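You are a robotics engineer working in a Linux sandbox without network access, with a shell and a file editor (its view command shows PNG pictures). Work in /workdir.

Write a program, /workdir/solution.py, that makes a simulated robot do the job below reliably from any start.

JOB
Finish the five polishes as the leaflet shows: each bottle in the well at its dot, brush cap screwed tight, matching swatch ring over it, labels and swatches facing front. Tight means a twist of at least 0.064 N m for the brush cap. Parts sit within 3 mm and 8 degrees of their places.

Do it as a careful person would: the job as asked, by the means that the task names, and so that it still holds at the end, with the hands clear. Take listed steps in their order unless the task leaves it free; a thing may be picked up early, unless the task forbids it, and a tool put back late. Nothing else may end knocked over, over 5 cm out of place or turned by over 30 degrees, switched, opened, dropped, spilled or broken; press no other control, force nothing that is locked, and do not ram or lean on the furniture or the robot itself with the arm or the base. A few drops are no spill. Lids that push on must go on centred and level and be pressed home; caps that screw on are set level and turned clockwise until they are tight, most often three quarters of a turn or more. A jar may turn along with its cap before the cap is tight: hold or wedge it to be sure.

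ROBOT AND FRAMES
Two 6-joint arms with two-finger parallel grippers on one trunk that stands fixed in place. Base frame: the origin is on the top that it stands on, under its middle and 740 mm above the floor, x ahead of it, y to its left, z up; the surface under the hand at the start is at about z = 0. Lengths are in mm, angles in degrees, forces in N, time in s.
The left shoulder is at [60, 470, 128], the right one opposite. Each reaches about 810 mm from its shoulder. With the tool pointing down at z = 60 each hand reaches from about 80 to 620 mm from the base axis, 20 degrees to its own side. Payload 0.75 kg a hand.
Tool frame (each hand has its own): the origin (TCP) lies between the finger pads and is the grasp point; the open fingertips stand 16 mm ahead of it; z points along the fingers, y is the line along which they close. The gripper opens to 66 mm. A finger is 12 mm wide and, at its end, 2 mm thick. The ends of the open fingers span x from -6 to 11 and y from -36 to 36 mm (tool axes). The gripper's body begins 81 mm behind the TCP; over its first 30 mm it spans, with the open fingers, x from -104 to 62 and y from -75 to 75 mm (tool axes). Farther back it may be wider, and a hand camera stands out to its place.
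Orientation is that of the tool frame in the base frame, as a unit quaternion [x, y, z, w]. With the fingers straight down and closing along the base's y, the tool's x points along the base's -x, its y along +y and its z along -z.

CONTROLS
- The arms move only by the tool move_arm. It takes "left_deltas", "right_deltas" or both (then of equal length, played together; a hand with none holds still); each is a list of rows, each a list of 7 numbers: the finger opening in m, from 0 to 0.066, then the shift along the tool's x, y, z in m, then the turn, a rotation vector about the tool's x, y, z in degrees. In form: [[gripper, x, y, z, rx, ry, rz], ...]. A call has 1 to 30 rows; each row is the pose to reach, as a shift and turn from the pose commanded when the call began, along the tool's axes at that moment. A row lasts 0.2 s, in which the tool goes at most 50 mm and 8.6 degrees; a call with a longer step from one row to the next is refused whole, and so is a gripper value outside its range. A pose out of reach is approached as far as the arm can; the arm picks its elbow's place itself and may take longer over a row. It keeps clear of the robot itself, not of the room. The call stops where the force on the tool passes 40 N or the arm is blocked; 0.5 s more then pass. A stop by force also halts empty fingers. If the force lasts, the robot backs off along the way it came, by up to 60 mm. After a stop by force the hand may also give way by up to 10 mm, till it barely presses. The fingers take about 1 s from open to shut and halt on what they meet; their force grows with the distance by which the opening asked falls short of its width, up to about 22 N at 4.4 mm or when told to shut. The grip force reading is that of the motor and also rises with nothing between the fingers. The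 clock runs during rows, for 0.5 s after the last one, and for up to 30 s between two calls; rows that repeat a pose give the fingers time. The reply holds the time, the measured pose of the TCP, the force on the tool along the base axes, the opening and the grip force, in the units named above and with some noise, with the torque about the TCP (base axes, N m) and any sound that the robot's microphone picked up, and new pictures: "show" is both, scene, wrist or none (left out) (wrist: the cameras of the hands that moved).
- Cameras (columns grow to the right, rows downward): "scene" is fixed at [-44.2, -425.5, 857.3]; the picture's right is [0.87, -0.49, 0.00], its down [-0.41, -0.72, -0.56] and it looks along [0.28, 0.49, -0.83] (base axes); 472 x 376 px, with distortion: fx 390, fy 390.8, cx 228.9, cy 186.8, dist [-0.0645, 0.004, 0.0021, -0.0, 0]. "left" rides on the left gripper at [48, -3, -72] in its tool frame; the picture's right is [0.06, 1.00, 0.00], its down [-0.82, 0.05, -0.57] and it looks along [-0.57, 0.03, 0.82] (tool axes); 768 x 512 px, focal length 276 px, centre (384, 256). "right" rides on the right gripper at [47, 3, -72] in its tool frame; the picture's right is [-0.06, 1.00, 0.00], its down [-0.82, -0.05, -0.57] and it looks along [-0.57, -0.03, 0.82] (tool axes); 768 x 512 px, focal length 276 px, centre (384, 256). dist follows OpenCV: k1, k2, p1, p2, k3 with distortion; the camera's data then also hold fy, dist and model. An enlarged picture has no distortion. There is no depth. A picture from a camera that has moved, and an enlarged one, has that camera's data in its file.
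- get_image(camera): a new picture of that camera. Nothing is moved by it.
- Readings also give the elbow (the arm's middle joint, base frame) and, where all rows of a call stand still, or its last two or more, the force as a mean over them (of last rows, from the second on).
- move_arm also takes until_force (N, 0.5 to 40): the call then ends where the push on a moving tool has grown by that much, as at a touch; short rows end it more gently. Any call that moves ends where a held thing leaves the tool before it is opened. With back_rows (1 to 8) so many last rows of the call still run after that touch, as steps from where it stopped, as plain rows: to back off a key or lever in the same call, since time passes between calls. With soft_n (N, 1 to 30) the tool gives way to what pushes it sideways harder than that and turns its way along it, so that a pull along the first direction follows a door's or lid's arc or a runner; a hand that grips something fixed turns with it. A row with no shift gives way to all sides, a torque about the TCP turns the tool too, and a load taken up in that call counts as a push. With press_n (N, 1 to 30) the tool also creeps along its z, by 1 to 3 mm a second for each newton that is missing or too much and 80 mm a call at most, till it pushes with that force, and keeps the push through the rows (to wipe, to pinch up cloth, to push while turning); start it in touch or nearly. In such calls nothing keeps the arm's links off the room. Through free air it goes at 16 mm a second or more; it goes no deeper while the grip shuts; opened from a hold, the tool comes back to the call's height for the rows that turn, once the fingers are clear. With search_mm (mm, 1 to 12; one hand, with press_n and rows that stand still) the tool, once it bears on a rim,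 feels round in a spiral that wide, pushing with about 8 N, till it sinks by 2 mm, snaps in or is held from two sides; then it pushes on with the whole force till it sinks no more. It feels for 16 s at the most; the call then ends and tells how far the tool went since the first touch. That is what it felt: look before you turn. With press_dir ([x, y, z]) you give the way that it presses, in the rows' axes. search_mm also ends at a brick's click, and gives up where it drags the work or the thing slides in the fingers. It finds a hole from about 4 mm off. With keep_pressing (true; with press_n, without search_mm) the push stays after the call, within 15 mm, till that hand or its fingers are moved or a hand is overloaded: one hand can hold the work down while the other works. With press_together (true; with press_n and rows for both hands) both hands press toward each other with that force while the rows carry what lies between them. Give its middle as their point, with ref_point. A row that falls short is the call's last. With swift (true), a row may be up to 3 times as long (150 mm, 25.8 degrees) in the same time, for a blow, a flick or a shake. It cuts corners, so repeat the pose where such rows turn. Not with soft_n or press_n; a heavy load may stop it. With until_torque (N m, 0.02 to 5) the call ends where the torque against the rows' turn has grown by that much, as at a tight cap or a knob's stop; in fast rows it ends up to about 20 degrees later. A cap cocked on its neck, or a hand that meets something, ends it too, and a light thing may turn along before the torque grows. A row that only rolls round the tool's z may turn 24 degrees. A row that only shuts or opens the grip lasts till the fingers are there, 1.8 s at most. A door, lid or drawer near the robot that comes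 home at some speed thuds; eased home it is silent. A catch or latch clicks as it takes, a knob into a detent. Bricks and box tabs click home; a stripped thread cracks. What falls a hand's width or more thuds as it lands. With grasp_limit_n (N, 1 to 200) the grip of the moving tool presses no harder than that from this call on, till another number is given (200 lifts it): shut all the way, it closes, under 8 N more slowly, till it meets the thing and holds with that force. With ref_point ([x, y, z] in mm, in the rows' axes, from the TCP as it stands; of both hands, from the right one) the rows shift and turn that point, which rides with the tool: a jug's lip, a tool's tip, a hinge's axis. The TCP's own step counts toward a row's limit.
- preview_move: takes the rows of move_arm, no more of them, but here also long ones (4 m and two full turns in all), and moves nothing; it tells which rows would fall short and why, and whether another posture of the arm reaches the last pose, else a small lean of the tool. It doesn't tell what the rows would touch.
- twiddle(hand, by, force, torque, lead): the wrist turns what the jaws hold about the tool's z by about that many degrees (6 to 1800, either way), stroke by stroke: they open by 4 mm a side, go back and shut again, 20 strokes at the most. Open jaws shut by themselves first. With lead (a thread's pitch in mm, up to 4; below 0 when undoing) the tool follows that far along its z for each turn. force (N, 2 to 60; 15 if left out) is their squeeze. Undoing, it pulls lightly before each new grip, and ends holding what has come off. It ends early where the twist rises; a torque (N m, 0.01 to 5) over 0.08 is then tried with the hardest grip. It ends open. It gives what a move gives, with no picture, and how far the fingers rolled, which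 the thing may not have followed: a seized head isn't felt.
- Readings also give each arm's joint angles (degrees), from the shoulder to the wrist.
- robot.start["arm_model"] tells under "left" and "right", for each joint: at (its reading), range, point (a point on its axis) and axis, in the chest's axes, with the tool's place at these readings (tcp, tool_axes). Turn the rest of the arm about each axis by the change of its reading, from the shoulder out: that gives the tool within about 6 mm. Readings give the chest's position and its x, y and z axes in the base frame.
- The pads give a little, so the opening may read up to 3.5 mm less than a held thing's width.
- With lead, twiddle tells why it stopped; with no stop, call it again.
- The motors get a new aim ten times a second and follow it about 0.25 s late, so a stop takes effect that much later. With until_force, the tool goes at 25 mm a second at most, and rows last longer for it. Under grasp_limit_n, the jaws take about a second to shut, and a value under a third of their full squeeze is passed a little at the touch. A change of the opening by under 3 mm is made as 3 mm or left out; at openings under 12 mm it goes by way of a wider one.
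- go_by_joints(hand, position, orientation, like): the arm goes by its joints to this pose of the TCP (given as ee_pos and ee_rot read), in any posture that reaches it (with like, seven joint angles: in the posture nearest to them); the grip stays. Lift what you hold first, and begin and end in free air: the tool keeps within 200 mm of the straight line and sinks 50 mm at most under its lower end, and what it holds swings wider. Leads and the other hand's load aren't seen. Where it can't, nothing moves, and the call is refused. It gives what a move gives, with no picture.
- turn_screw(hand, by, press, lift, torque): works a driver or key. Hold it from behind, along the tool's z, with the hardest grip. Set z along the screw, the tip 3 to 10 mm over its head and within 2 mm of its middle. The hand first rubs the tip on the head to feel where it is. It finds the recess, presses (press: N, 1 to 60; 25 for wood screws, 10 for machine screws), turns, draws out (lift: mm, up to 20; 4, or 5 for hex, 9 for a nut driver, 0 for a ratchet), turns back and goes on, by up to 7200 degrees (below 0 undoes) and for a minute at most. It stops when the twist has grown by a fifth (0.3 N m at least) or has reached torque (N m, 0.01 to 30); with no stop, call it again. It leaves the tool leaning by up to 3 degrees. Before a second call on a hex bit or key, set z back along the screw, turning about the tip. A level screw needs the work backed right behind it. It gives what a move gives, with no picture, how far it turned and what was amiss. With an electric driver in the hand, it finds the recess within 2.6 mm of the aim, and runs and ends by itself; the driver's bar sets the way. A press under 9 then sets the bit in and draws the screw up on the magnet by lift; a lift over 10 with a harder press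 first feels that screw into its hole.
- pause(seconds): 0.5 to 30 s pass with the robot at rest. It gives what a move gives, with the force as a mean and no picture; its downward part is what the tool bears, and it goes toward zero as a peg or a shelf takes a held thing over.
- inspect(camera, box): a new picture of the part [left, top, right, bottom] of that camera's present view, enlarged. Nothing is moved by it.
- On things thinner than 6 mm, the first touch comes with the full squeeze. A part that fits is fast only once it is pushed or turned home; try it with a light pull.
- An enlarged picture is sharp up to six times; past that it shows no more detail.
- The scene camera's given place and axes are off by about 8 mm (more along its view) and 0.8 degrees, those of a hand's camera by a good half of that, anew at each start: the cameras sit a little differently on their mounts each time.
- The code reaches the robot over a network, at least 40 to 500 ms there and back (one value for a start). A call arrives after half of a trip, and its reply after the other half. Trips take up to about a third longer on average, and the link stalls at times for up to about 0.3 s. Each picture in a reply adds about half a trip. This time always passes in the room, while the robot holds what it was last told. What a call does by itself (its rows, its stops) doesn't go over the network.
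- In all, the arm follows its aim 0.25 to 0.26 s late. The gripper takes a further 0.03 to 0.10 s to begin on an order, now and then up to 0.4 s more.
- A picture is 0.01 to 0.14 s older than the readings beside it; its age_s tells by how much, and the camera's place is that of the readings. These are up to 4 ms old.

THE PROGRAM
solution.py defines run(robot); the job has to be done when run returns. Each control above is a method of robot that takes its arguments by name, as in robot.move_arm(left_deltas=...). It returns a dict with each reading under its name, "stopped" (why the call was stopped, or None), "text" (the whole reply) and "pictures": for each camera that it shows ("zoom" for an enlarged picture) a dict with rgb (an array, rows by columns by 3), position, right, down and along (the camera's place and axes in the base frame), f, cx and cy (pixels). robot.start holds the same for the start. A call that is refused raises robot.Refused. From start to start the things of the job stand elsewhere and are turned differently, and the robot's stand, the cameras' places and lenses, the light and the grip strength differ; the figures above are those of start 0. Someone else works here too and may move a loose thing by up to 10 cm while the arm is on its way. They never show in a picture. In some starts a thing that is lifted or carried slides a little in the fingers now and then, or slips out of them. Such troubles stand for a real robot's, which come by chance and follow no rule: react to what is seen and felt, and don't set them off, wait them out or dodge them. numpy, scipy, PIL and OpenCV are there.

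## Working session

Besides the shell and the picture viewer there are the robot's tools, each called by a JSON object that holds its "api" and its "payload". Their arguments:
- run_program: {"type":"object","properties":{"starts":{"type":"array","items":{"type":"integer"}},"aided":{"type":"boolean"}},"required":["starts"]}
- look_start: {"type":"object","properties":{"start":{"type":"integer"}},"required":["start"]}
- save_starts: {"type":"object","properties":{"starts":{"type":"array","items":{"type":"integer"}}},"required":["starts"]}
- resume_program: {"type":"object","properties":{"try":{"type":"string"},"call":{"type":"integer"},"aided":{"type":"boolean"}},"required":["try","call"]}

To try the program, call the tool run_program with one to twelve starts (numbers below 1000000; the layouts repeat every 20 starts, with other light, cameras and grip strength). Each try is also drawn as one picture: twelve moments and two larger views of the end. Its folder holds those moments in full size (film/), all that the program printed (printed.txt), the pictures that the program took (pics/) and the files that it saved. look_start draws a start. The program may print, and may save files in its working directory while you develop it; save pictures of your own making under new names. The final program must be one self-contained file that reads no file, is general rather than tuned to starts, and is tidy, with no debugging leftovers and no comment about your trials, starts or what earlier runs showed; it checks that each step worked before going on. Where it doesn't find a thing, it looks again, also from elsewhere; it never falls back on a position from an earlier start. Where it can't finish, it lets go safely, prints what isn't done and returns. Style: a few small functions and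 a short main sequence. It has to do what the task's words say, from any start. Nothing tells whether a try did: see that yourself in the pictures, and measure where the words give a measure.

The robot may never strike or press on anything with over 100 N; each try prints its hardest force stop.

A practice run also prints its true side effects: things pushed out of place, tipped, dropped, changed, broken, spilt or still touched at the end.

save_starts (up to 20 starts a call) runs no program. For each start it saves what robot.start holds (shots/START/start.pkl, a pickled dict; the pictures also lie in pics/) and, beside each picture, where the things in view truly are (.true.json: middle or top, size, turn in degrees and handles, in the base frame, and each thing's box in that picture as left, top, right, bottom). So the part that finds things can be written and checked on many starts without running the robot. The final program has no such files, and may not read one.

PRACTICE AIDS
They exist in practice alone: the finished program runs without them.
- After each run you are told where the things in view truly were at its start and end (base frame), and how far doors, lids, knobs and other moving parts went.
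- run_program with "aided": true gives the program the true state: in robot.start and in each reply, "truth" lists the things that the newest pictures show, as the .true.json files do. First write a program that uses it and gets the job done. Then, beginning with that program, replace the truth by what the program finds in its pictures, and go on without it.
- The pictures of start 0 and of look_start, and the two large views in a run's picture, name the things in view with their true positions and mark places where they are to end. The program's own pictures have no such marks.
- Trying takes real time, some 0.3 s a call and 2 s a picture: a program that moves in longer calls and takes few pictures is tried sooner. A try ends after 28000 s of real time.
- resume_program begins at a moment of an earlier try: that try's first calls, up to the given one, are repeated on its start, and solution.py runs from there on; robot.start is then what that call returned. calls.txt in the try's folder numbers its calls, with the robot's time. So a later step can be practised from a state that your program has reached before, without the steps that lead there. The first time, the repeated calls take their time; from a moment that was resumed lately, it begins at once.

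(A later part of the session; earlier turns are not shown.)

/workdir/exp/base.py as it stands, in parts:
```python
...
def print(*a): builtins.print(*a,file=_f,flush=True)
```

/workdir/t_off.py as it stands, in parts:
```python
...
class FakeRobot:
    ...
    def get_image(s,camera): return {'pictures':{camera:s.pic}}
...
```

View /workdir/view/m.png

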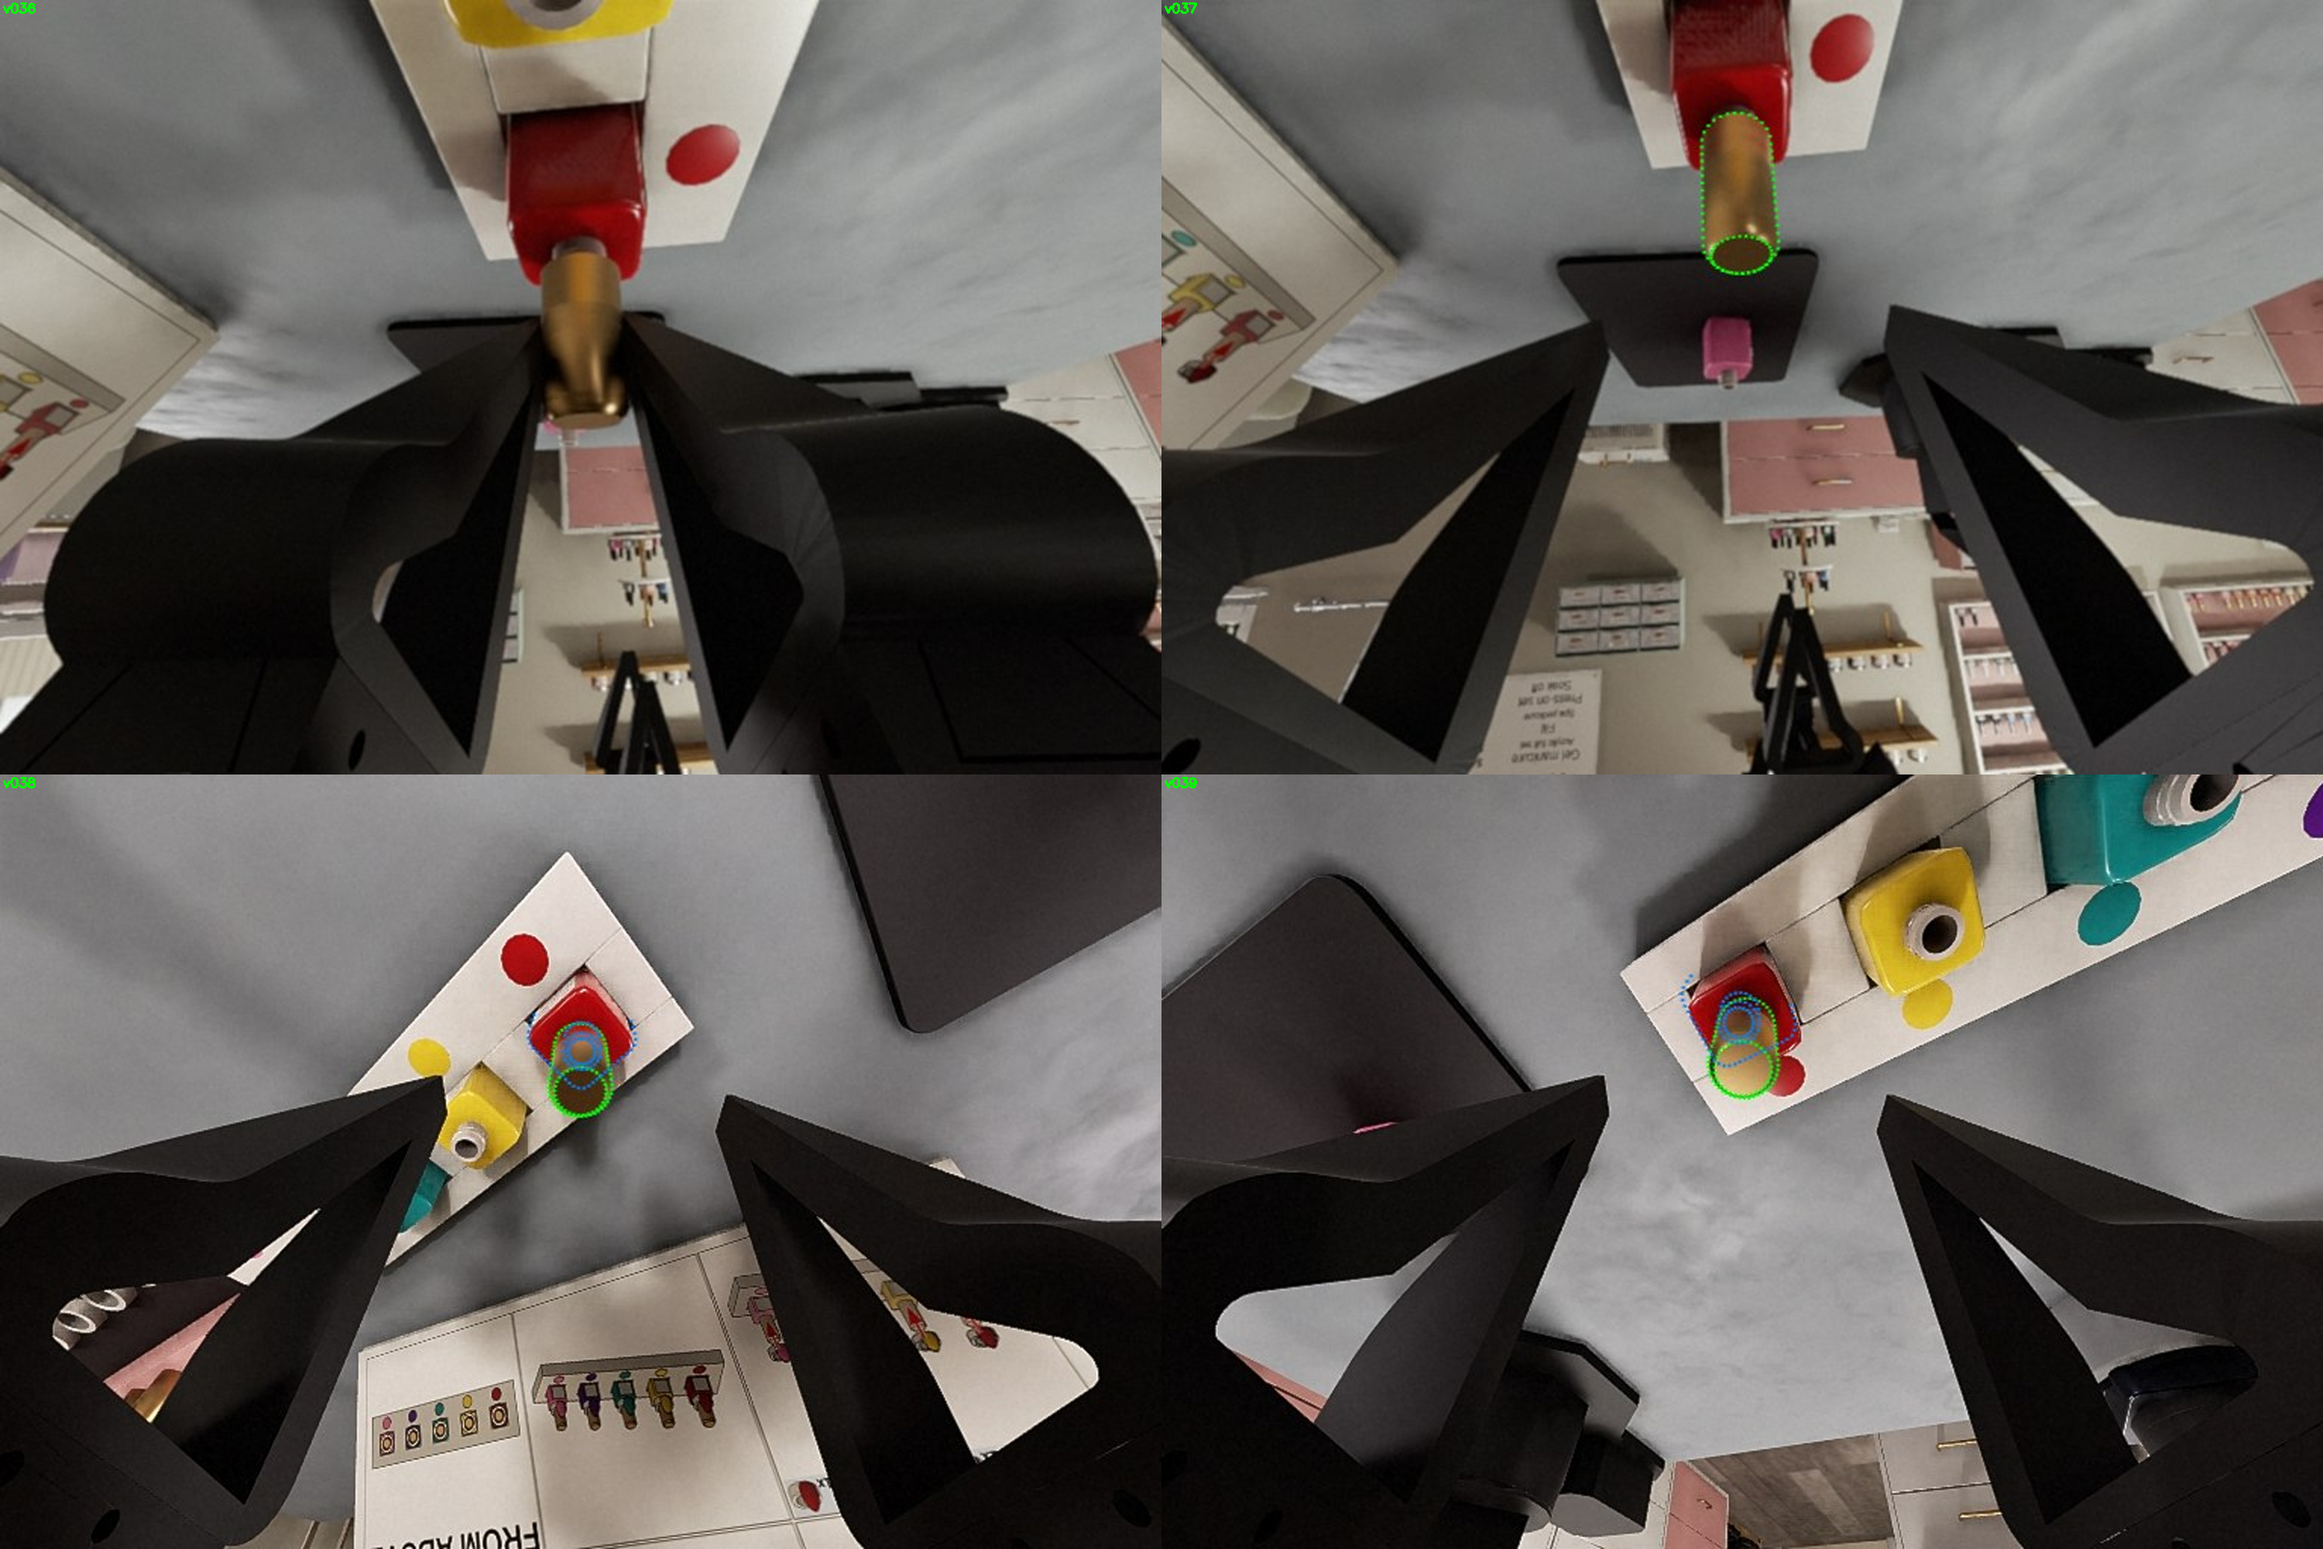

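```bash
cd /workdir && cat > exp/e11.py <<'EOF'
import numpy as np
def run(robot):
    f=open('log.txt','w')
    def P(*a): print(*a,file=f,flush=True)
    def rep(tag,r): P(tag,r['t'],r['left_ee_pos'],'j6',r['left_joint angles'][6],'F',r['left_force'],'T',r['left_torque'],'gap',r['left_finger_gap'],r['left_grip_force'],r['stopped'],'|',[l for l in r['text'].split('\n') if not l.startswith(('left_','right_','t:','chest'))])
    def truth():
        r=robot.get_image(camera='scene')
        for th in r['truth']:
            if ('cap' in th['name'] or 'bottle' in th['name'] or 'rack' in th['name']) and abs(th['centre'][1]-160)<(110 if 'rack' in th['name'] else 30): P('    ',th['name'][6:],th['centre'],th['yaw'],th['tilt'],th['foot_top_z'],{k:v for k,v in th.items() if k not in ('name','centre','size','yaw','tilt','foot_top_z','box')})
    def roll(g,a,n,**o): return robot.move_arm(left_deltas=[[g,0,0,0,0,0,a*(i+1)/n] for i in range(n)],**o)
    rep('start',robot.start); truth()
    for stroke in range(3):
        j=robot.pause(seconds=.5)['left_joint angles'][6]
        rep('back',roll(.03,-150-j,14))
        rep('grip',roll(0,0,2)); truth()
        for k in range(5):
            r=roll(0,60,8,until_torque=.1); rep('roll',r); truth()
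            if r['stopped']: break
        rep('pause',robot.pause(seconds=.5))
        rep('open',roll(.03,0,2)); truth()
    j=robot.pause(seconds=.5)['left_joint angles'][6]
    rep('back',roll(.03,-60-j,14))
    rep('twiddle',robot.twiddle(hand='left',by=90,force=15,torque=.1,lead=3)); truth()
    rep('twiddle',robot.twiddle(hand='left',by=90,force=15,torque=.075)); truth()
EOF
cp exp/e11.py solution.py
```

```text
(no output)
```

{"api": "resume_program", "payload": {"try": "010_start105", "call": 160, "aided": true}}

```text
start 105: the program ran to its end; ended at 332 s after 58 calls; force stops 0; side effects: house red cap is still touched; picture: runs/011_start105/film.png
truly, at the start (base frame, mm): house color rack middle [300.0, 39.0, 11.0], turned -83.0 degrees; house polish bottle middle [271.0, 439.0, 30.0], turned -81.0 degrees; house polish bottle middle [272.0, 371.0, 30.0], turned -95.0 degrees; house polish bottle middle [278.0, 303.0, 30.0], turned -84.0 degrees; house polish bottle middle [343.0, 409.0, 30.0], turned -92.0 degrees; house polish bottle middle [342.0, 350.0, 30.0], turned 108.0 degrees; swatch ring middle [261.0, -168.0, 19.0], turned -90.0 degrees; swatch ring middle [261.0, -214.0, 19.0], turned -90.0 degrees; swatch ring middle [261.0, -260.0, 19.0], turned -90.0 degrees; swatch ring middle [261.0, -306.0, 19.0], turned -90.0 degrees; swatch ring middle [261.0, -352.0, 19.0], turned -90.0 degrees; brush cap middle [330.0, -168.0, 41.0], turned -90.0 degrees; brush cap middle [330.0, -214.0, 41.0], turned -90.0 degrees; brush cap middle [330.0, -260.0, 41.0], turned -90.0 degrees; brush cap middle [330.0, -306.0, 41.0], turned -90.0 degrees; brush cap middle [330.0, -352.0, 41.0], turned -90.0 degrees
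truly, at the end (base frame, mm): house color rack middle [300.0, 39.0, 11.0], turned -83.0 degrees; house polish bottle middle [306.0, 40.0, 33.0], turned -83.0 degrees; house polish bottle middle [291.0, 347.0, 30.0], turned -101.0 degrees; house polish bottle middle [295.0, 155.0, 34.0], turned -83.0 degrees; house polish bottle middle [299.0, 98.0, 33.0], turned -83.0 degrees; house polish bottle middle [313.0, -17.0, 33.0], turned -84.0 degrees; swatch ring middle [261.0, -168.0, 19.0], turned -90.0 degrees; swatch ring middle [261.0, -214.0, 19.0], turned -90.0 degrees; swatch ring middle [261.0, -260.0, 19.0], turned -90.0 degrees; swatch ring middle [261.0, -306.0, 19.0], turned -90.0 degrees; swatch ring middle [261.0, -352.0, 19.0], turned -90.0 degrees; brush cap middle [297.0, 156.0, 52.0], turned -126.0 degrees; brush cap middle [330.0, -214.0, 41.0], turned -90.0 degrees; brush cap middle [330.0, -260.0, 41.0], turned -90.0 degrees; brush cap middle [330.0, -306.0, 41.0], turned -90.0 degrees; brush cap middle [330.0, -352.0, 41.0], turned -90.0 degrees
```

```bash
cd /workdir && cut -c1-420 runs/011_start105/log.txt | grep -v -E "rack|polish bottle"; grep -E "polish" runs/011_start105/log.txt | uniq -c | cut -c1-200
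```

```text
start 225.0 [289.9, 152.8, 79.2] j6 14.3 F [2.2, -1.4, 3.5] T [0.12, 0.14, -0.03] gap 30.0 0.1 None | ["left joints allow a turn about the tool's z of: [190.0, -160.0]"]
     cap [293.0, 156.0, 54.0] -84.0 0 [23.0, 85.0] {}
back 229.4 [288.1, 153.2, 76.2] j6 175.0 F [2.6, -4.5, 2.5] T [0.3, 0.12, -0.05] gap 30.0 0.0 None | ["left joints allow a turn about the tool's z of: [350.0, 0.0]"]
grip 230.6 [288.1, 153.4, 75.7] j6 175.2 F [-0.1, 0.1, 1.3] T [-0.02, -0.13, -0.04] gap 16.8 32.9 None | ["left joints allow a turn about the tool's z of: [350.0, 0.0]"]
     cap [293.0, 156.0, 54.0] -85.0 0 [23.0, 86.0] {}
roll 234.1 [289.1, 153.9, 75.7] j6 115.6 F [0.6, 0.2, -0.1] T [-0.32, -0.14, 0.09] gap 16.8 33.0 None | ["left joints allow a turn about the tool's z of: [290.0, -60.0]"]
     cap [293.0, 156.0, 54.0] -144.0 1 [23.0, 86.0] {}
roll 236.5 [289.5, 153.8, 75.7] j6 55.5 F [-0.4, -0.4, -0.3] T [-0.07, 0.06, 0.04] gap 16.8 32.7 None | ["left joints allow a turn about the tool's z of: [230.0, -120.0]"]
     cap [293.0, 157.0, 54.0] 156.0 1 [23.0, 86.0] {}
roll 238.7 [289.0, 153.2, 76.0] j6 -4.2 F [-0.8, 0.1, 0.2] T [-0.21, -0.04, 0.09] gap 16.8 33.5 None | ["left joints allow a turn about the tool's z of: [170.0, -180.0]"]
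     cap [293.0, 157.0, 54.0] 96.0 1 [23.0, 86.0] {}
roll 241.1 [288.8, 153.0, 76.0] j6 -64.4 F [-0.3, -1.5, 0.4] T [-0.25, -0.18, 0.05] gap 16.8 32.9 None | ["left joints allow a turn about the tool's z of: [110.0, -240.0]"]
     cap [293.0, 156.0, 54.0] 36.0 1 [23.0, 86.0] {}
roll 243.4 [288.6, 153.0, 76.0] j6 -124.5 F [0.5, -1.1, 0.6] T [-0.24, -0.17, 0.05] gap 16.8 32.8 None | ["left joints allow a turn about the tool's z of: [50.0, -300.0]"]
     cap [293.0, 156.0, 54.0] -24.0 1 [23.0, 86.0] {}
pause 244.5 [288.5, 152.9, 75.9] j6 -124.5 F [-0.4, 0.7, 0.3] T [-0.25, -0.06, 0.09] gap 17.0 33.4 None | []
open 245.7 [288.8, 153.2, 75.9] j6 -124.5 F [1.2, -0.9, 1.3] T [-0.23, -0.1, 0.04] gap 30.0 0.1 None | ["left joints allow a turn about the tool's z of: [50.0, -300.0]"]
     cap [292.0, 156.0, 52.0] -24.0 0 [21.0, 83.0] {}
back 250.2 [289.4, 153.6, 75.9] j6 -99.7 F [1.6, -1.5, 1.9] T [0.09, 0.0, -0.04] gap 30.0 0.0 None | ["left joints allow a turn about the tool's z of: [70.0, -270.0]"]
grip 251.5 [289.4, 154.1, 75.9] j6 -99.2 F [-1.5, 1.1, 0.8] T [-0.16, -0.04, -0.02] gap 16.8 32.7 None | ["left joints allow a turn about the tool's z of: [70.0, -270.0]"]
     cap [292.0, 157.0, 52.0] -24.0 1 [21.0, 83.0] {}
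roll 253.8 [289.2, 153.2, 75.9] j6 -158.6 F [0.0, 0.0, 0.1] T [-0.13, -0.1, 0.05] gap 16.8 33.0 None | ["left joints allow a turn about the tool's z of: [10.0, -330.0]"]
     cap [292.0, 157.0, 52.0] -83.0 1 [21.0, 83.0] {}
roll 255.0 [288.9, 153.3, 75.7] j6 -175.2 F [-1.1, 0.3, 0.3] T [-0.16, -0.02, 0.09] gap 16.8 32.9 None | ['left hand out of reach, approached as far as the arm can: row 3 (row 3: joint 6 at its end (1 is at the shoulder); short by 1.0 mm and 6.0 degrees)', "left joints allow a turn about the tool's z of: [0.0, -350.0]"]
     cap [292.0, 157.0, 52.0] -100.0 1 [21.0, 83.0] {}
roll 255.9 [288.2, 152.9, 75.7] j6 -175.2 F [-0.5, 3.0, -0.3] T [-0.18, -0.09, 0.06] gap 16.8 33.0 None | ['left hand out of reach, approached as far as the arm can: row 1 (row 1: joint 6 at its end (1 is at the shoulder); short by 2.0 mm and 7.0 degrees)', "left joints allow a turn about the tool's z of: [0.0, -350.0]"]
     cap [292.0, 157.0, 52.0] -100.0 1 [21.0, 83.0] {}
roll 256.7 [288.0, 152.8, 75.6] j6 -175.3 F [-2.6, 3.7, -0.2] T [-0.35, -0.24, 0.04] gap 16.8 33.1 None | ['left hand out of reach, approached as far as the arm can: row 1 (row 1: joint 6 at its end (1 is at the shoulder); short by 1.0 mm and 7.0 degrees)', "left joints allow a turn about the tool's z of: [0.0, -350.0]"]
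     cap [292.0, 157.0, 52.0] -101.0 1 [21.0, 83.0] {}
roll 257.6 [287.4, 152.5, 75.6] j6 -175.0 F [-1.3, 2.4, -0.6] T [-0.11, -0.18, 0.0] gap 16.8 33.1 None | ['left hand out of reach, approached as far as the arm can: row 1 (row 1: joint 6 at its end (1 is at the shoulder); short by 2.0 mm and 7.0 degrees)', "left joints allow a turn about the tool's z of: [0.0, -350.0]"]
     cap [291.0, 156.0, 52.0] -101.0 1 [21.0, 83.0] {}
pause 258.8 [287.4, 152.5, 75.6] j6 -175.1 F [-0.6, 3.9, 0.2] T [-0.12, -0.29, 0.02] gap 16.8 33.6 None | []
open 259.9 [285.7, 151.5, 75.7] j6 -175.2 F [-2.2, 2.9, -1.1] T [-0.15, -0.2, -0.01] gap 29.8 0.1 None | ["left joints allow a turn about the tool's z of: [0.0, -350.0]"]
     cap [292.0, 156.0, 51.0] -100.0 0 [20.0, 82.0] {}
back 262.2 [282.6, 150.1, 75.4] j6 -175.0 F [-4.0, 5.8, -0.3] T [-0.26, -0.13, 0.04] gap 29.8 0.0 None | ['left hand out of reach, approached as far as the arm can: row 3 (row 3: joint 6 at its end (1 is at the shoulder); short by 3.0 mm and 4.0 degrees)', "left joints allow a turn about the tool's z of: [0.0, -350.0]"]
grip 263.6 [283.7, 150.8, 75.5] j6 -175.4 F [1.4, 0.7, 1.8] T [0.26, 0.13, 0.0] gap 16.8 33.1 None | ["left joints allow a turn about the tool's z of: [0.0, -350.0]"]
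     cap [289.0, 154.0, 53.0] -99.0 6 [21.0, 85.0] {}
roll 264.4 [283.5, 150.7, 75.5] j6 -175.1 F [-0.8, 3.6, 0.5] T [-0.06, 0.05, 0.05] gap 16.8 33.1 None | ['left hand out of reach, approached as far as the arm can: row 1 (row 1: joint 6 at its end (1 is at the shoulder); short by 2.0 mm and 7.0 degrees)', "left joints allow a turn about the tool's z of: [0.0, -350.0]"]
     cap [289.0, 154.0, 53.0] -99.0 6 [21.0, 85.0] {}
roll 265.2 [283.2, 150.5, 75.5] j6 -175.1 F [0.5, 2.2, 1.5] T [-0.01, 0.02, 0.03] gap 16.8 33.3 None | ['left hand out of reach, approached as far as the arm can: row 1 (row 1: joint 6 at its end (1 is at the shoulder); short by 1.0 mm and 7.0 degrees)', "left joints allow a turn about the tool's z of: [0.0, -350.0]"]
     cap [289.0, 154.0, 53.0] -99.0 6 [21.0, 85.0] {}
roll 266.1 [282.8, 150.0, 75.4] j6 -175.1 F [-0.1, 4.0, 0.5] T [-0.14, -0.08, 0.08] gap 16.8 33.7 None | ['left hand out of reach, approached as far as the arm can: row 1 (row 1: joint 6 at its end (1 is at the shoulder); short by 1.0 mm and 7.0 degrees)', "left joints allow a turn about the tool's z of: [0.0, -350.0]"]
     cap [289.0, 153.0, 53.0] -100.0 6 [21.0, 85.0] {}
roll 266.9 [282.3, 149.8, 75.4] j6 -175.1 F [1.3, 1.8, 0.1] T [-0.17, -0.15, 0.08] gap 16.8 33.0 None | ['left hand out of reach, approached as far as the arm can: row 1 (row 1: joint 6 at its end (1 is at the shoulder); short by 2.0 mm and 7.0 degrees)', "left joints allow a turn about the tool's z of: [0.0, -350.0]"]
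     cap [289.0, 153.0, 53.0] -101.0 7 [21.0, 85.0] {}
roll 267.8 [282.3, 149.8, 75.4] j6 -175.3 F [1.9, 1.5, 0.6] T [0.03, -0.01, 0.1] gap 16.8 33.1 None | ['left hand out of reach, approached as far as the arm can: row 1 (row 1: joint 6 at its end (1 is at the shoulder); short by 1.0 mm and 7.0 degrees)', "left joints allow a turn about the tool's z of: [0.0, -350.0]"]
     cap [289.0, 153.0, 53.0] -101.0 7 [21.0, 85.0] {}
pause 268.9 [282.2, 149.9, 75.4] j6 -175.3 F [2.5, 1.1, 0.2] T [0.05, 0.02, 0.09] gap 16.8 32.6 None | []
open 270.0 [277.3, 146.7, 75.3] j6 -175.3 F [1.3, -1.0, 1.3] T [0.2, 0.04, -0.04] gap 29.8 0.3 None | ["left joints allow a turn about the tool's z of: [0.0, -350.0]"]
     cap [288.0, 154.0, 53.0] -101.0 7 [21.0, 85.0] {}
back 271.9 [276.3, 146.0, 75.4] j6 -175.1 F [-1.8, 4.1, -0.6] T [-0.21, -0.07, 0.01] gap 29.8 0.3 None | ['left hand out of reach, approached as far as the arm can: row 1 (row 1: joint 6 at its end (1 is at the shoulder); short by 1.0 mm and 8.0 degrees)', "left joints allow a turn about the tool's z of: [0.0, -350.0]"]
twiddle 329.7 [278.5, 140.4, 78.2] j6 -82.2 F [0.5, -0.6, 1.4] T [-0.24, -0.1, 0.06] gap 0.0 17.8 the grip shut on nothing | ['fingers rolled: 25.0', 'strokes: 1', 'stopped: the grip shut on nothing']
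     cap [297.0, 156.0, 52.0] -126.0 5 [20.0, 84.0] {}
twiddle 331.8 [278.5, 140.4, 78.2] j6 -82.2 F [0.8, -0.1, 0.8] T [-0.21, -0.11, -0.02] gap 0.0 18.3 the jaws are shut, and hold nothing | ['fingers rolled: 0.0', 'strokes: 0', 'stopped: the jaws are shut, and hold nothing']
     cap [297.0, 156.0, 52.0] -126.0 5 [20.0, 84.0] {}
      1      polish bottle [293.0, 156.0, 33.0] -83.0 0 [9.0, 56.0] {}
      1      polish bottle [293.0, 156.0, 33.0] -84.0 0 [9.0, 56.0] {}
      1      polish bottle [293.0, 156.0, 33.0] -86.0 1 [9.0, 57.0] {}
      2      polish bottle [292.0, 156.0, 34.0] -83.0 1 [10.0, 58.0] {}
      1      polish bottle [292.0, 156.0, 35.0] -83.0 1 [11.0, 58.0] {}
      1      polish bottle [293.0, 156.0, 35.0] -83.0 1 [11.0, 59.0] {}
      1      polish bottle [292.0, 156.0, 33.0] -83.0 0 [9.0, 56.0] {}
      1      polish bottle [292.0, 156.0, 33.0] -83.0 1 [9.0, 56.0] {}
      4      polish bottle [292.0, 156.0, 33.0] -83.0 1 [9.0, 57.0] {}
      1      polish bottle [292.0, 156.0, 33.0] -83.0 2 [9.0, 57.0] {}
      1      polish bottle [292.0, 156.0, 33.0] -83.0 0 [9.0, 56.0] {}
      3      polish bottle [291.0, 154.0, 34.0] -83.0 6 [9.0, 59.0] {}
      1      polish bottle [291.0, 154.0, 34.0] -83.0 6 [9.0, 60.0] {}
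      2      polish bottle [291.0, 154.0, 34.0] -83.0 7 [9.0, 60.0] {}
      1      polish bottle [291.0, 155.0, 34.0] -83.0 7 [9.0, 60.0] {}
      2      polish bottle [295.0, 155.0, 34.0] -83.0 5 [9.0, 59.0] {}
```

```bash
cd /workdir && cat > exp/e12.py <<'EOF'
import numpy as np
def run(robot):
    f=open('log.txt','w')
    def P(*a): print(*a,file=f,flush=True)
    def rep(tag,r): P(tag,r['t'],r['left_ee_pos'],'j6',r['left_joint angles'][6],'F',r['left_force'],'Tz',r['left_torque'][2],'gap',r['left_finger_gap'],r['stopped'],'|',[l for l in r['text'].split('\n') if not l.startswith(('left','right_','t:','chest'))]); return r
    def truth():
        r=robot.get_image(camera='scene')
        P('      ',[(th['name'][6:10],th['centre'],th['yaw'],th['tilt']) for th in r['truth'] if ('cap' in th['name'] or 'bottle' in th['name'] or 'rack' in th['name']) and abs(th['centre'][1]-160)<(140 if 'rack' in th['name'] else 30)])
    def roll(g,a,n,dz=0,**o): return robot.move_arm(left_deltas=[[g,0,0,dz*(i+1)/n/1000,0,0,a*(i+1)/n] for i in range(n)],**o)
    def tz():
        P('   Tz', [robot.pause(seconds=.5)['left_torque'][2] for _ in range(8)])
    rep('start',robot.start); truth()
    for stroke in range(3):
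        j=robot.pause(seconds=.5)['left_joint angles'][6]
        rep('back',roll(.026,-(160-j),14))
        rep('grip',roll(0,0,2)); truth()
        r=rep('roll',roll(0,300,30,2.2,until_torque=.08)); truth(); tz()
        if r['stopped']: break
        rep('open',roll(.026,0,2))
    for k in range(10):
        rep('more',roll(0,4,1)); truth(); tz()
    rep('open',roll(.026,0,2)); truth()
    rep('grip',roll(0,0,2)); truth()
    for k in range(4):
        rep('undo',roll(0,-4,1)); truth(); tz()
    rep('open',roll(.026,0,2)); truth()
EOF
cp exp/e12.py solution.py
```

```text
(no output)
```

{"api": "resume_program", "payload": {"try": "010_start105", "call": 160, "aided": true}}

```text
start 105: the program ran to its end; ended at 424 s after 191 calls; force stops 0; side effects: none; picture: runs/012_start105/film.png
truly, at the start (base frame, mm): house color rack middle [300.0, 39.0, 11.0], turned -83.0 degrees; house polish bottle middle [271.0, 439.0, 30.0], turned -81.0 degrees; house polish bottle middle [272.0, 371.0, 30.0], turned -95.0 degrees; house polish bottle middle [278.0, 303.0, 30.0], turned -84.0 degrees; house polish bottle middle [343.0, 409.0, 30.0], turned -92.0 degrees; house polish bottle middle [342.0, 350.0, 30.0], turned 108.0 degrees; swatch ring middle [261.0, -168.0, 19.0], turned -90.0 degrees; swatch ring middle [261.0, -214.0, 19.0], turned -90.0 degrees; swatch ring middle [261.0, -260.0, 19.0], turned -90.0 degrees; swatch ring middle [261.0, -306.0, 19.0], turned -90.0 degrees; swatch ring middle [261.0, -352.0, 19.0], turned -90.0 degrees; brush cap middle [330.0, -168.0, 41.0], turned -90.0 degrees; brush cap middle [330.0, -214.0, 41.0], turned -90.0 degrees; brush cap middle [330.0, -260.0, 41.0], turned -90.0 degrees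; brush cap middle [330.0, -306.0, 41.0], turned -90.0 degrees; brush cap middle [330.0, -352.0, 41.0], turned -90.0 degrees
truly, at the end (base frame, mm): house color rack middle [300.0, 40.0, 11.0], turned -83.0 degrees; house polish bottle middle [306.0, 40.0, 33.0], turned -83.0 degrees; house polish bottle middle [293.0, 155.0, 33.0], turned -80.0 degrees; house polish bottle middle [299.0, 98.0, 33.0], turned -83.0 degrees; house polish bottle middle [313.0, -17.0, 33.0], turned -84.0 degrees; swatch ring middle [261.0, -168.0, 19.0], turned -90.0 degrees; swatch ring middle [261.0, -214.0, 19.0], turned -90.0 degrees; swatch ring middle [261.0, -260.0, 19.0], turned -90.0 degrees; swatch ring middle [261.0, -306.0, 19.0], turned -90.0 degrees; swatch ring middle [261.0, -352.0, 19.0], turned -90.0 degrees; brush cap middle [293.0, 155.0, 49.0], turned -73.0 degrees; brush cap middle [330.0, -214.0, 41.0], turned -90.0 degrees; brush cap middle [330.0, -260.0, 41.0], turned -90.0 degrees; brush cap middle [330.0, -306.0, 41.0], turned -90.0 degrees; brush cap middle [330.0, -352.0, 41.0], turned -90.0 degrees; bottle board middle [309.0, 372.0, 3.0], turned -87.0 degrees
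```

```bash
cd /workdir && cut -c1-260 runs/012_start105/log.txt | sed -e 's/\.0\b//g'
```

```text
start 225 [289.9, 152.8, 79.2] j6 14.3 F [2.2, -1.4, 3.5] Tz -0.03 gap 30 None | []
       [('colo', [300, 39, 11], -83, 0), ('poli', [293, 156, 33], -83, 0), ('cap', [293, 156, 54], -84, 0)]
back 229.5 [288.2, 154.1, 76] j6 159.7 F [-3.9, 4.7, 0.2] Tz 0.04 gap 25.9 None | []
grip 230.8 [287.8, 153.7, 76.3] j6 159.7 F [-1, 1.5, 1.2] Tz -0.02 gap 16.8 None | []
       [('colo', [300, 39, 11], -83, 0), ('poli', [293, 156, 33], -83, 1), ('cap', [292, 156, 55], -84, 1)]
roll 241.5 [288.2, 153, 74.9] j6 -139.8 F [-2.4, 2.1, -0.4] Tz 0.08 gap 16.8 None | []
       [('colo', [300, 39, 11], -83, 0), ('poli', [293, 156, 34], -83, 2), ('cap', [293, 156, 53], -25, 2)]
   Tz [0.05, 0.07, 0.06, 0.04, 0.07, 0.04, 0.11, 0.08]
open 251.1 [287.7, 153.1, 74.9] j6 -140.1 F [-2, 1.9, 2.1] Tz -0.02 gap 25.7 None | []
back 255.5 [287.4, 152.9, 74.4] j6 159.5 F [-1.1, 0.8, 0.7] Tz -0.04 gap 25.7 None | []
grip 256.7 [287.5, 153.1, 74.4] j6 160.1 F [-2, 2.4, 1.2] Tz 0.05 gap 16.8 None | []
       [('colo', [300, 40, 11], -83, 0), ('poli', [292, 156, 33], -83, 1), ('cap', [292, 156, 52], -25, 1)]
roll 263.3 [288.1, 152.3, 72] j6 -139.7 F [-2.1, 0.7, 2.4] Tz 0.05 gap 16.8 None | []
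       [('colo', [300, 40, 11], -83, 0), ('poli', [292, 156, 33], -83, 1), ('cap', [292, 156, 50], 35, 1)]
   Tz [0.09, 0.07, 0.04, 0.07, 0.08, 0.05, 0.06, 0.04]
open 272.9 [288.4, 152.5, 72.1] j6 -140.5 F [-1.8, -0.3, 1.2] Tz 0 gap 26.6 None | []
back 277.4 [288.5, 153.2, 71.8] j6 160 F [-2, 2.8, 1.1] Tz 0.05 gap 26.6 None | []
grip 278.5 [288.7, 153.3, 71.8] j6 160.2 F [-2.5, 3.6, 0.1] Tz 0.04 gap 16.8 None | []
       [('colo', [300, 40, 11], -83, 0), ('poli', [292, 156, 33], -83, 1), ('cap', [293, 156, 50], 35, 1)]
roll 282 [289, 152.1, 71.7] j6 34.9 F [2.1, -3.1, 1.7] Tz -0.07 gap 16.8 stopped in row 14 (left hand): the torque grew by the amount asked; the commanded pose is now the measured one | ['stopped in row 14 (left hand): the torque grew by the amount asked; 
       [('colo', [300, 40, 11], -83, 0), ('poli', [293, 155, 33], -82, 0), ('cap', [293, 155, 49], -84, 0)]
   Tz [-0.03, -0.08, -0.06, -0.08, -0.1, -0.09, -0.05, -0.07]
more 291.3 [289.1, 152.3, 71.7] j6 31.8 F [-1.9, 3.1, -0.7] Tz 0.02 gap 16.8 None | []
       [('colo', [300, 40, 11], -83, 0), ('poli', [293, 155, 33], -86, 0), ('cap', [293, 155, 49], -87, 0)]
   Tz [0, 0.01, 0.04, 0.03, -0.02, 0, 0.03, 0.02]
more 300.5 [288.7, 152.6, 71.7] j6 29.3 F [-5.1, 3.7, -1] Tz 0.3 gap 16.8 None | []
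       [('colo', [300, 40, 11], -83, 0), ('poli', [293, 155, 33], -87, 0), ('cap', [293, 155, 49], -88, 0)]
   Tz [0.31, 0.3, 0.29, 0.3, 0.25, 0.29, 0.25, 0.28]
more 309.7 [288.8, 152.5, 71.7] j6 25.3 F [-1.2, 0, 0] Tz 0.26 gap 17 None | []
       [('colo', [300, 40, 11], -83, 0), ('poli', [293, 156, 33], -87, 0), ('cap', [293, 156, 49], -88, 0)]
   Tz [0.32, 0.31, 0.33, 0.28, 0.32, 0.26, 0.28, 0.24]
more 318.9 [288.9, 152.5, 71.7] j6 20.7 F [0.4, -1.1, 0.8] Tz 0.15 gap 17 None | []
       [('colo', [300, 40, 11], -83, 0), ('poli', [293, 156, 33], -87, 0), ('cap', [293, 156, 49], -88, 0)]
   Tz [0.15, 0.14, 0.17, 0.2, 0.16, 0.15, 0.17, 0.17]
more 328.3 [288.9, 152.5, 71.7] j6 16.5 F [-1.6, 1.1, 0.3] Tz 0.14 gap 16.8 None | []
       [('colo', [300, 40, 11], -83, 0), ('poli', [293, 156, 33], -87, 0), ('cap', [293, 156, 49], -88, 0)]
   Tz [0.15, 0.11, 0.13, 0.11, 0.1, 0.13, 0.13, 0.08]
more 337.5 [289, 152.4, 71.7] j6 12.9 F [-0.7, 0, 0.6] Tz 0.24 gap 16.8 None | []
       [('colo', [300, 40, 11], -83, 0), ('poli', [293, 156, 33], -87, 0), ('cap', [293, 156, 49], -88, 0)]
   Tz [0.17, 0.2, 0.2, 0.2, 0.18, 0.18, 0.16, 0.19]
more 346.8 [289, 152.4, 71.7] j6 8.9 F [0.9, -2.8, 1.1] Tz 0.19 gap 16.8 None | []
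       [('colo', [300, 40, 11], -83, 0), ('poli', [293, 155, 33], -87, 0), ('cap', [293, 155, 49], -88, 0)]
   Tz [0.18, 0.2, 0.2, 0.18, 0.18, 0.2, 0.21, 0.18]
more 356.1 [289.2, 152.3, 71.7] j6 5.5 F [2.1, -4, 0.3] Tz 0.29 gap 16.8 None | []
       [('colo', [300, 40, 11], -83, 0), ('poli', [293, 155, 33], -87, 0), ('cap', [293, 156, 49], -88, 0)]
   Tz [0.38, 0.35, 0.37, 0.37, 0.41, 0.37, 0.35, 0.32]
more 365.3 [289.1, 152.3, 71.7] j6 1.9 F [0.5, -3.1, 0.5] Tz 0.39 gap 16.8 None | []
       [('colo', [300, 40, 11], -83, 0), ('poli', [293, 156, 33], -87, 0), ('cap', [293, 156, 49], -88, 0)]
   Tz [0.42, 0.38, 0.37, 0.39, 0.35, 0.39, 0.39, 0.39]
more 374.5 [289.2, 152.2, 71.7] j6 -2.7 F [2.8, -3.7, 0.8] Tz 0.24 gap 17 None | []
       [('colo', [300, 40, 11], -83, 0), ('poli', [293, 156, 33], -87, 0), ('cap', [293, 156, 49], -88, 0)]
   Tz [0.24, 0.26, 0.22, 0.25, 0.2, 0.26, 0.22, 0.24]
open 384.3 [289.8, 153, 71.6] j6 -4.4 F [0, 0.9, 0] Tz 0.1 gap 25.9 None | []
       [('colo', [300, 40, 11], -83, 0), ('poli', [293, 155, 33], -87, 0), ('cap', [293, 155, 48], -88, 0)]
grip 385.6 [289.6, 152.8, 71.7] j6 -4.4 F [3.2, -3.6, 0.8] Tz -0.05 gap 17 None | []
       [('colo', [300, 40, 11], -83, 0), ('poli', [293, 156, 33], -86, 1), ('cap', [293, 156, 49], -87, 1)]
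undo 386.4 [289.5, 152.7, 71.7] j6 -1.2 F [0.7, -2.1, 1.3] Tz -0.05 gap 17 None | []
       [('colo', [300, 40, 11], -83, 0), ('poli', [293, 155, 33], -83, 1), ('cap', [293, 156, 49], -84, 1)]
   Tz [-0.06, -0.06, -0.04, -0.03, -0.05, -0.07, -0.03, -0.06]
undo 395.7 [289.6, 152.8, 71.7] j6 2.1 F [0, -1.1, 1] Tz -0.16 gap 17 None | []
       [('colo', [300, 40, 11], -83, 0), ('poli', [293, 156, 33], -80, 1), ('cap', [293, 156, 49], -80, 1)]
   Tz [-0.17, -0.18, -0.16, -0.16, -0.15, -0.15, -0.17, -0.17]
undo 404.9 [289.6, 152.8, 71.7] j6 6.1 F [1.3, -1.4, 2.4] Tz -0.15 gap 17 None | []
       [('colo', [300, 40, 11], -83, 0), ('poli', [293, 156, 33], -80, 1), ('cap', [293, 156, 49], -76, 1)]
   Tz [-0.18, -0.23, -0.21, -0.22, -0.18, -0.14, -0.22, -0.2]
undo 414.1 [289.6, 152.8, 71.7] j6 10.1 F [-0.6, -0.9, 2] Tz -0.14 gap 17 None | []
       [('colo', [300, 40, 11], -83, 0), ('poli', [293, 156, 33], -80, 0), ('cap', [293, 156, 49], -72, 1)]
   Tz [-0.18, -0.22, -0.2, -0.15, -0.17, -0.2, -0.17, -0.17]
open 423.8 [289.8, 152.2, 71.7] j6 11.1 F [3.1, -4.4, 2.2] Tz -0.09 gap 25.9 None | []
       [('colo', [300, 40, 11], -83, 0), ('poli', [293, 155, 33], -80, 0), ('cap', [293, 155, 49], -73, 0)]
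```

```bash
cd /workdir; for s in 104 112 105; do echo == $s; grep -E "gold cap|bottle 0|lowered|settle" runs/010_start$s/log.txt | grep -B3 -A1 -E "lowered" | grep -B1 -A4 -E "in hand gold" | cut -c1-150; grep "PLAN gold" runs/010_start$s/log.txt | cut -c1-170; done
```

```text
== 104
--
 268 c173 v38 in hand gold cap 0.81 [-0.03 -0.87  0.15 -0.48  0.28  0.03]
 268 c173 v38 bottle 0.95 [ 0.49 -1.05  0.06  0.14 -0.23  1.95]
 275 c180 v38 settle 6 [1.21 0.56 0.8 ] [-0.26  0.05  0.05]
 278 c181 v38 lowered [0.19 4.24 8.72] [ 0.23 -1.14 -0.3 ] [2.2, 4.6, 11.5]
 283 c186 v40 placed gold cap 0.83 [ 0.05  6.3   7.62 -1.69 -0.2  -0.27]
--
--
 531 c274 v50 in hand gold cap 0.93 [ 0.35 -0.04 -0.54  0.14  0.3  -0.14]
 531 c274 v50 bottle 0.91 [-0.04 -0.65  0.13  0.3   0.06  0.52]
 533 c275 v50 settle 1 [-0.43 -0.36 -1.24] [-0.15 -0.13  0.23]
 536 c276 v50 lowered [0.17 2.8  9.44] [-0.84 -0.69 -0.28] [0.5, 5.0, 18.2]
 542 c281 v52 placed gold cap 0.83 [-1.73  0.67  7.25 -0.29 -0.87 -0.03]
--
--
 724 c329 v59 in hand gold cap 0.88 [ 0.65  0.17  2.47  0.37  0.69 -0.29]
 724 c329 v59 bottle 0.96 [ 0.19  1.18  0.4  -0.24  0.37 -0.21]
 729 c334 v59 settle 5 [-0.25 -0.19  1.27] [-0.   -0.09  0.46]
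 733 c335 v59 lowered [-0.76  0.17  6.78] [ 0.3  -0.19 -0.07] [1.2, -1.7, 18.0]
 738 c340 v61 placed gold cap 0.86 [-2.7   0.09  7.28 -3.32 -4.65 -0.19]
 248 c161 v36 PLAN gold cap True 11.57 right lean 25.00 [ 36.43   7.35 120.35  32.65  39.59 -74.76] [ 72.71  54.06  45.06   8.35  56.39 -14.67]
 507 c260 v48 PLAN gold cap True 7.56 right lean 15.00 [ 50.05   3.75 121.68 -14.98  44.51  61.77] [ 77.66  43.34  62.66 -14.72  70.6   86.91]
 706 c317 v57 PLAN gold cap True 7.56 right lean 15.00 [  30.24   11.81  112.15    9.36   67.72 -152.95] [  60.38   28.26   87.39   17.03   69.52 -121.82]
== 112
--
 252 c180 v38 in hand gold cap 0.86 [ 0.52 -0.56  2.02  0.08 -0.04  0.13]
 252 c180 v38 bottle 0.88 [-2.04  0.14  0.41 -0.13 -0.39 -0.99]
 257 c184 v38 settle 4 [-0.25  0.42  0.61] [-0.03  0.18  0.17]
 260 c185 v38 lowered [0.26 4.65 8.3 ] [ 0.07 -1.19 -0.2 ] [4.2, 6.1, 13.1]
 265 c190 v40 placed gold cap 0.74 [ 0.75  6.97  8.22 -2.27 -0.17  0.12]
--
--
 523 c252 v50 in hand gold cap 0.80 [0.37 0.32 0.3  0.05 0.38 0.  ]
 523 c252 v50 bottle 0.90 [-1.04 -0.32 -0.69 -0.25 -0.43 -0.18]
 530 c259 v50 settle 6 [-0.62 -0.06 -0.33] [-0.    0.02 -0.02]
 533 c260 v50 lowered [2.16 4.13 8.44] [ 0.68 -1.08  0.18] [4.4, 4.6, 15.7]
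 538 c265 v52 placed gold cap 0.69 [ 3.3   6.34  8.47  1.13  5.28 -0.44]
--
--
 671 c313 v60 in hand gold cap 0.76 [-0.45  0.56  1.24  0.06  0.02  0.18]
 671 c313 v60 bottle 0.96 [-0.41 -0.57 -0.09  0.14 -0.13 -0.54]
 673 c315 v60 settle 2 [ 0.17 -0.42 -0.86] [-0.13 -0.    0.45]
 676 c316 v60 lowered [-0.18  0.06  4.81] [-0.36 -0.15  0.18] [1.9, 5.2, 15.3]
 681 c321 v62 placed gold cap 0.95 [ 0.43  0.13  4.62 -0.06 -0.74 -0.41]
 236 c171 v36 PLAN gold cap True 13.91 right lean 25.00 [ 18.08  19.58 105.09  35.09  53.14 -94.6 ] [ 58.56  57.9   39.63  21.87  64.99 -47.68]
 502 c239 v48 PLAN gold cap True 7.61 right lean 15.00 [ 16.23  17.66 105.21  22.03  55.96 -87.88] [ 52.96  42.78  64.1   15.61  64.11 -52.09]
 656 c304 v58 PLAN gold cap True 7.61 right lean 15.00 [ 24.44  20.82 100.95 -10.61  67.34 117.8 ] [ 51.47  41.28  66.74  -6.09  85.1  133.06]
== 105
--
 201 c143 v35 in hand gold cap 0.72 [-0.2  -1.18  0.87 -0.21  0.66  0.33]
 201 c143 v35 bottle 0.61 [ 0.96 -0.35 -0.01 -0.08 -0.28 -0.01]
 205 c148 v35 settle 5 [ 0.54  0.19 -0.33] [-0.09  0.25  0.03]
 209 c149 v35 lowered [0.1  3.1  2.99] [-0.24 -0.95  0.21] [6.1, 10.6, 11.5]
 214 c154 v37 placed gold cap 0.83 [-0.18  1.94  2.87 -1.13  0.02 -0.11]
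--
--
 472 c223 v47 in hand gold cap 0.74 [ 0.39 -0.    1.97 -0.   -0.24  0.1 ]
 472 c223 v47 bottle 0.91 [ 0.82  0.91 -4.27 -0.2  -0.03 -0.26]
 476 c227 v47 settle 4 [-0.45 -0.25  0.93] [ 0.04 -0.03 -0.02]
 479 c228 v47 lowered [4.08 2.21 9.17] [-0.86 -1.12 -0.15] [1.9, 7.5, 17.9]
 484 c233 v49 placed gold cap 0.68 [8.17 1.56 7.68 0.31 1.2  0.27]
--
 615 c281 v55 settle 2 [ 0.43 -0.22  0.93] [ 0.09 -0.19 -0.03]
 622 c285 v56 in hand gold cap 0.68 [ 0.22 -0.97  1.88 -4.47 -0.76 -0.02]
 630 c292 v56 settle 6 [-6.8   5.94  9.42] [ 0.5  -0.91 -0.67]
 631 c293 v56 lowered [-1.1  -0.36 -6.65] [ 0.33 -0.28 -0.15] [2.9, 10.1, -5.7]
 635 c297 v57 placed gold cap 0.00 [ 1.66  4.59 -7.72  0.   -0.58  0.06]
 186 c134 v33 PLAN gold cap True 18.72 right lean 35.00 [ 34.38  16.87 112.3   48.33  38.08 -91.53] [ 63.9   59.99  37.93  24.37  51.92 -42.57]
 456 c213 v45 PLAN gold cap True 7.61 right lean 15.00 [ 49.21  15.16 108.4  -13.99  45.72  56.81] [ 68.36  51.83  47.03 -11.61  72.61  62.96]
 600 c274 v54 PLAN gold cap False 6.00 right lean 15.00 [ 44.96  19.53 102.43 -12.82  64.45 124.48] [ 76.27  53.61  53.34  -5.67  84.45 150.69]
 635 c297 v57 PLAN gold cap True 7.57 left lean 15.00 [ -74.75   51.5    58.51    2.65   82.08 -153.1 ] [ -36.21    5.12  118.72   10.14   62.97 -124.27]
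```

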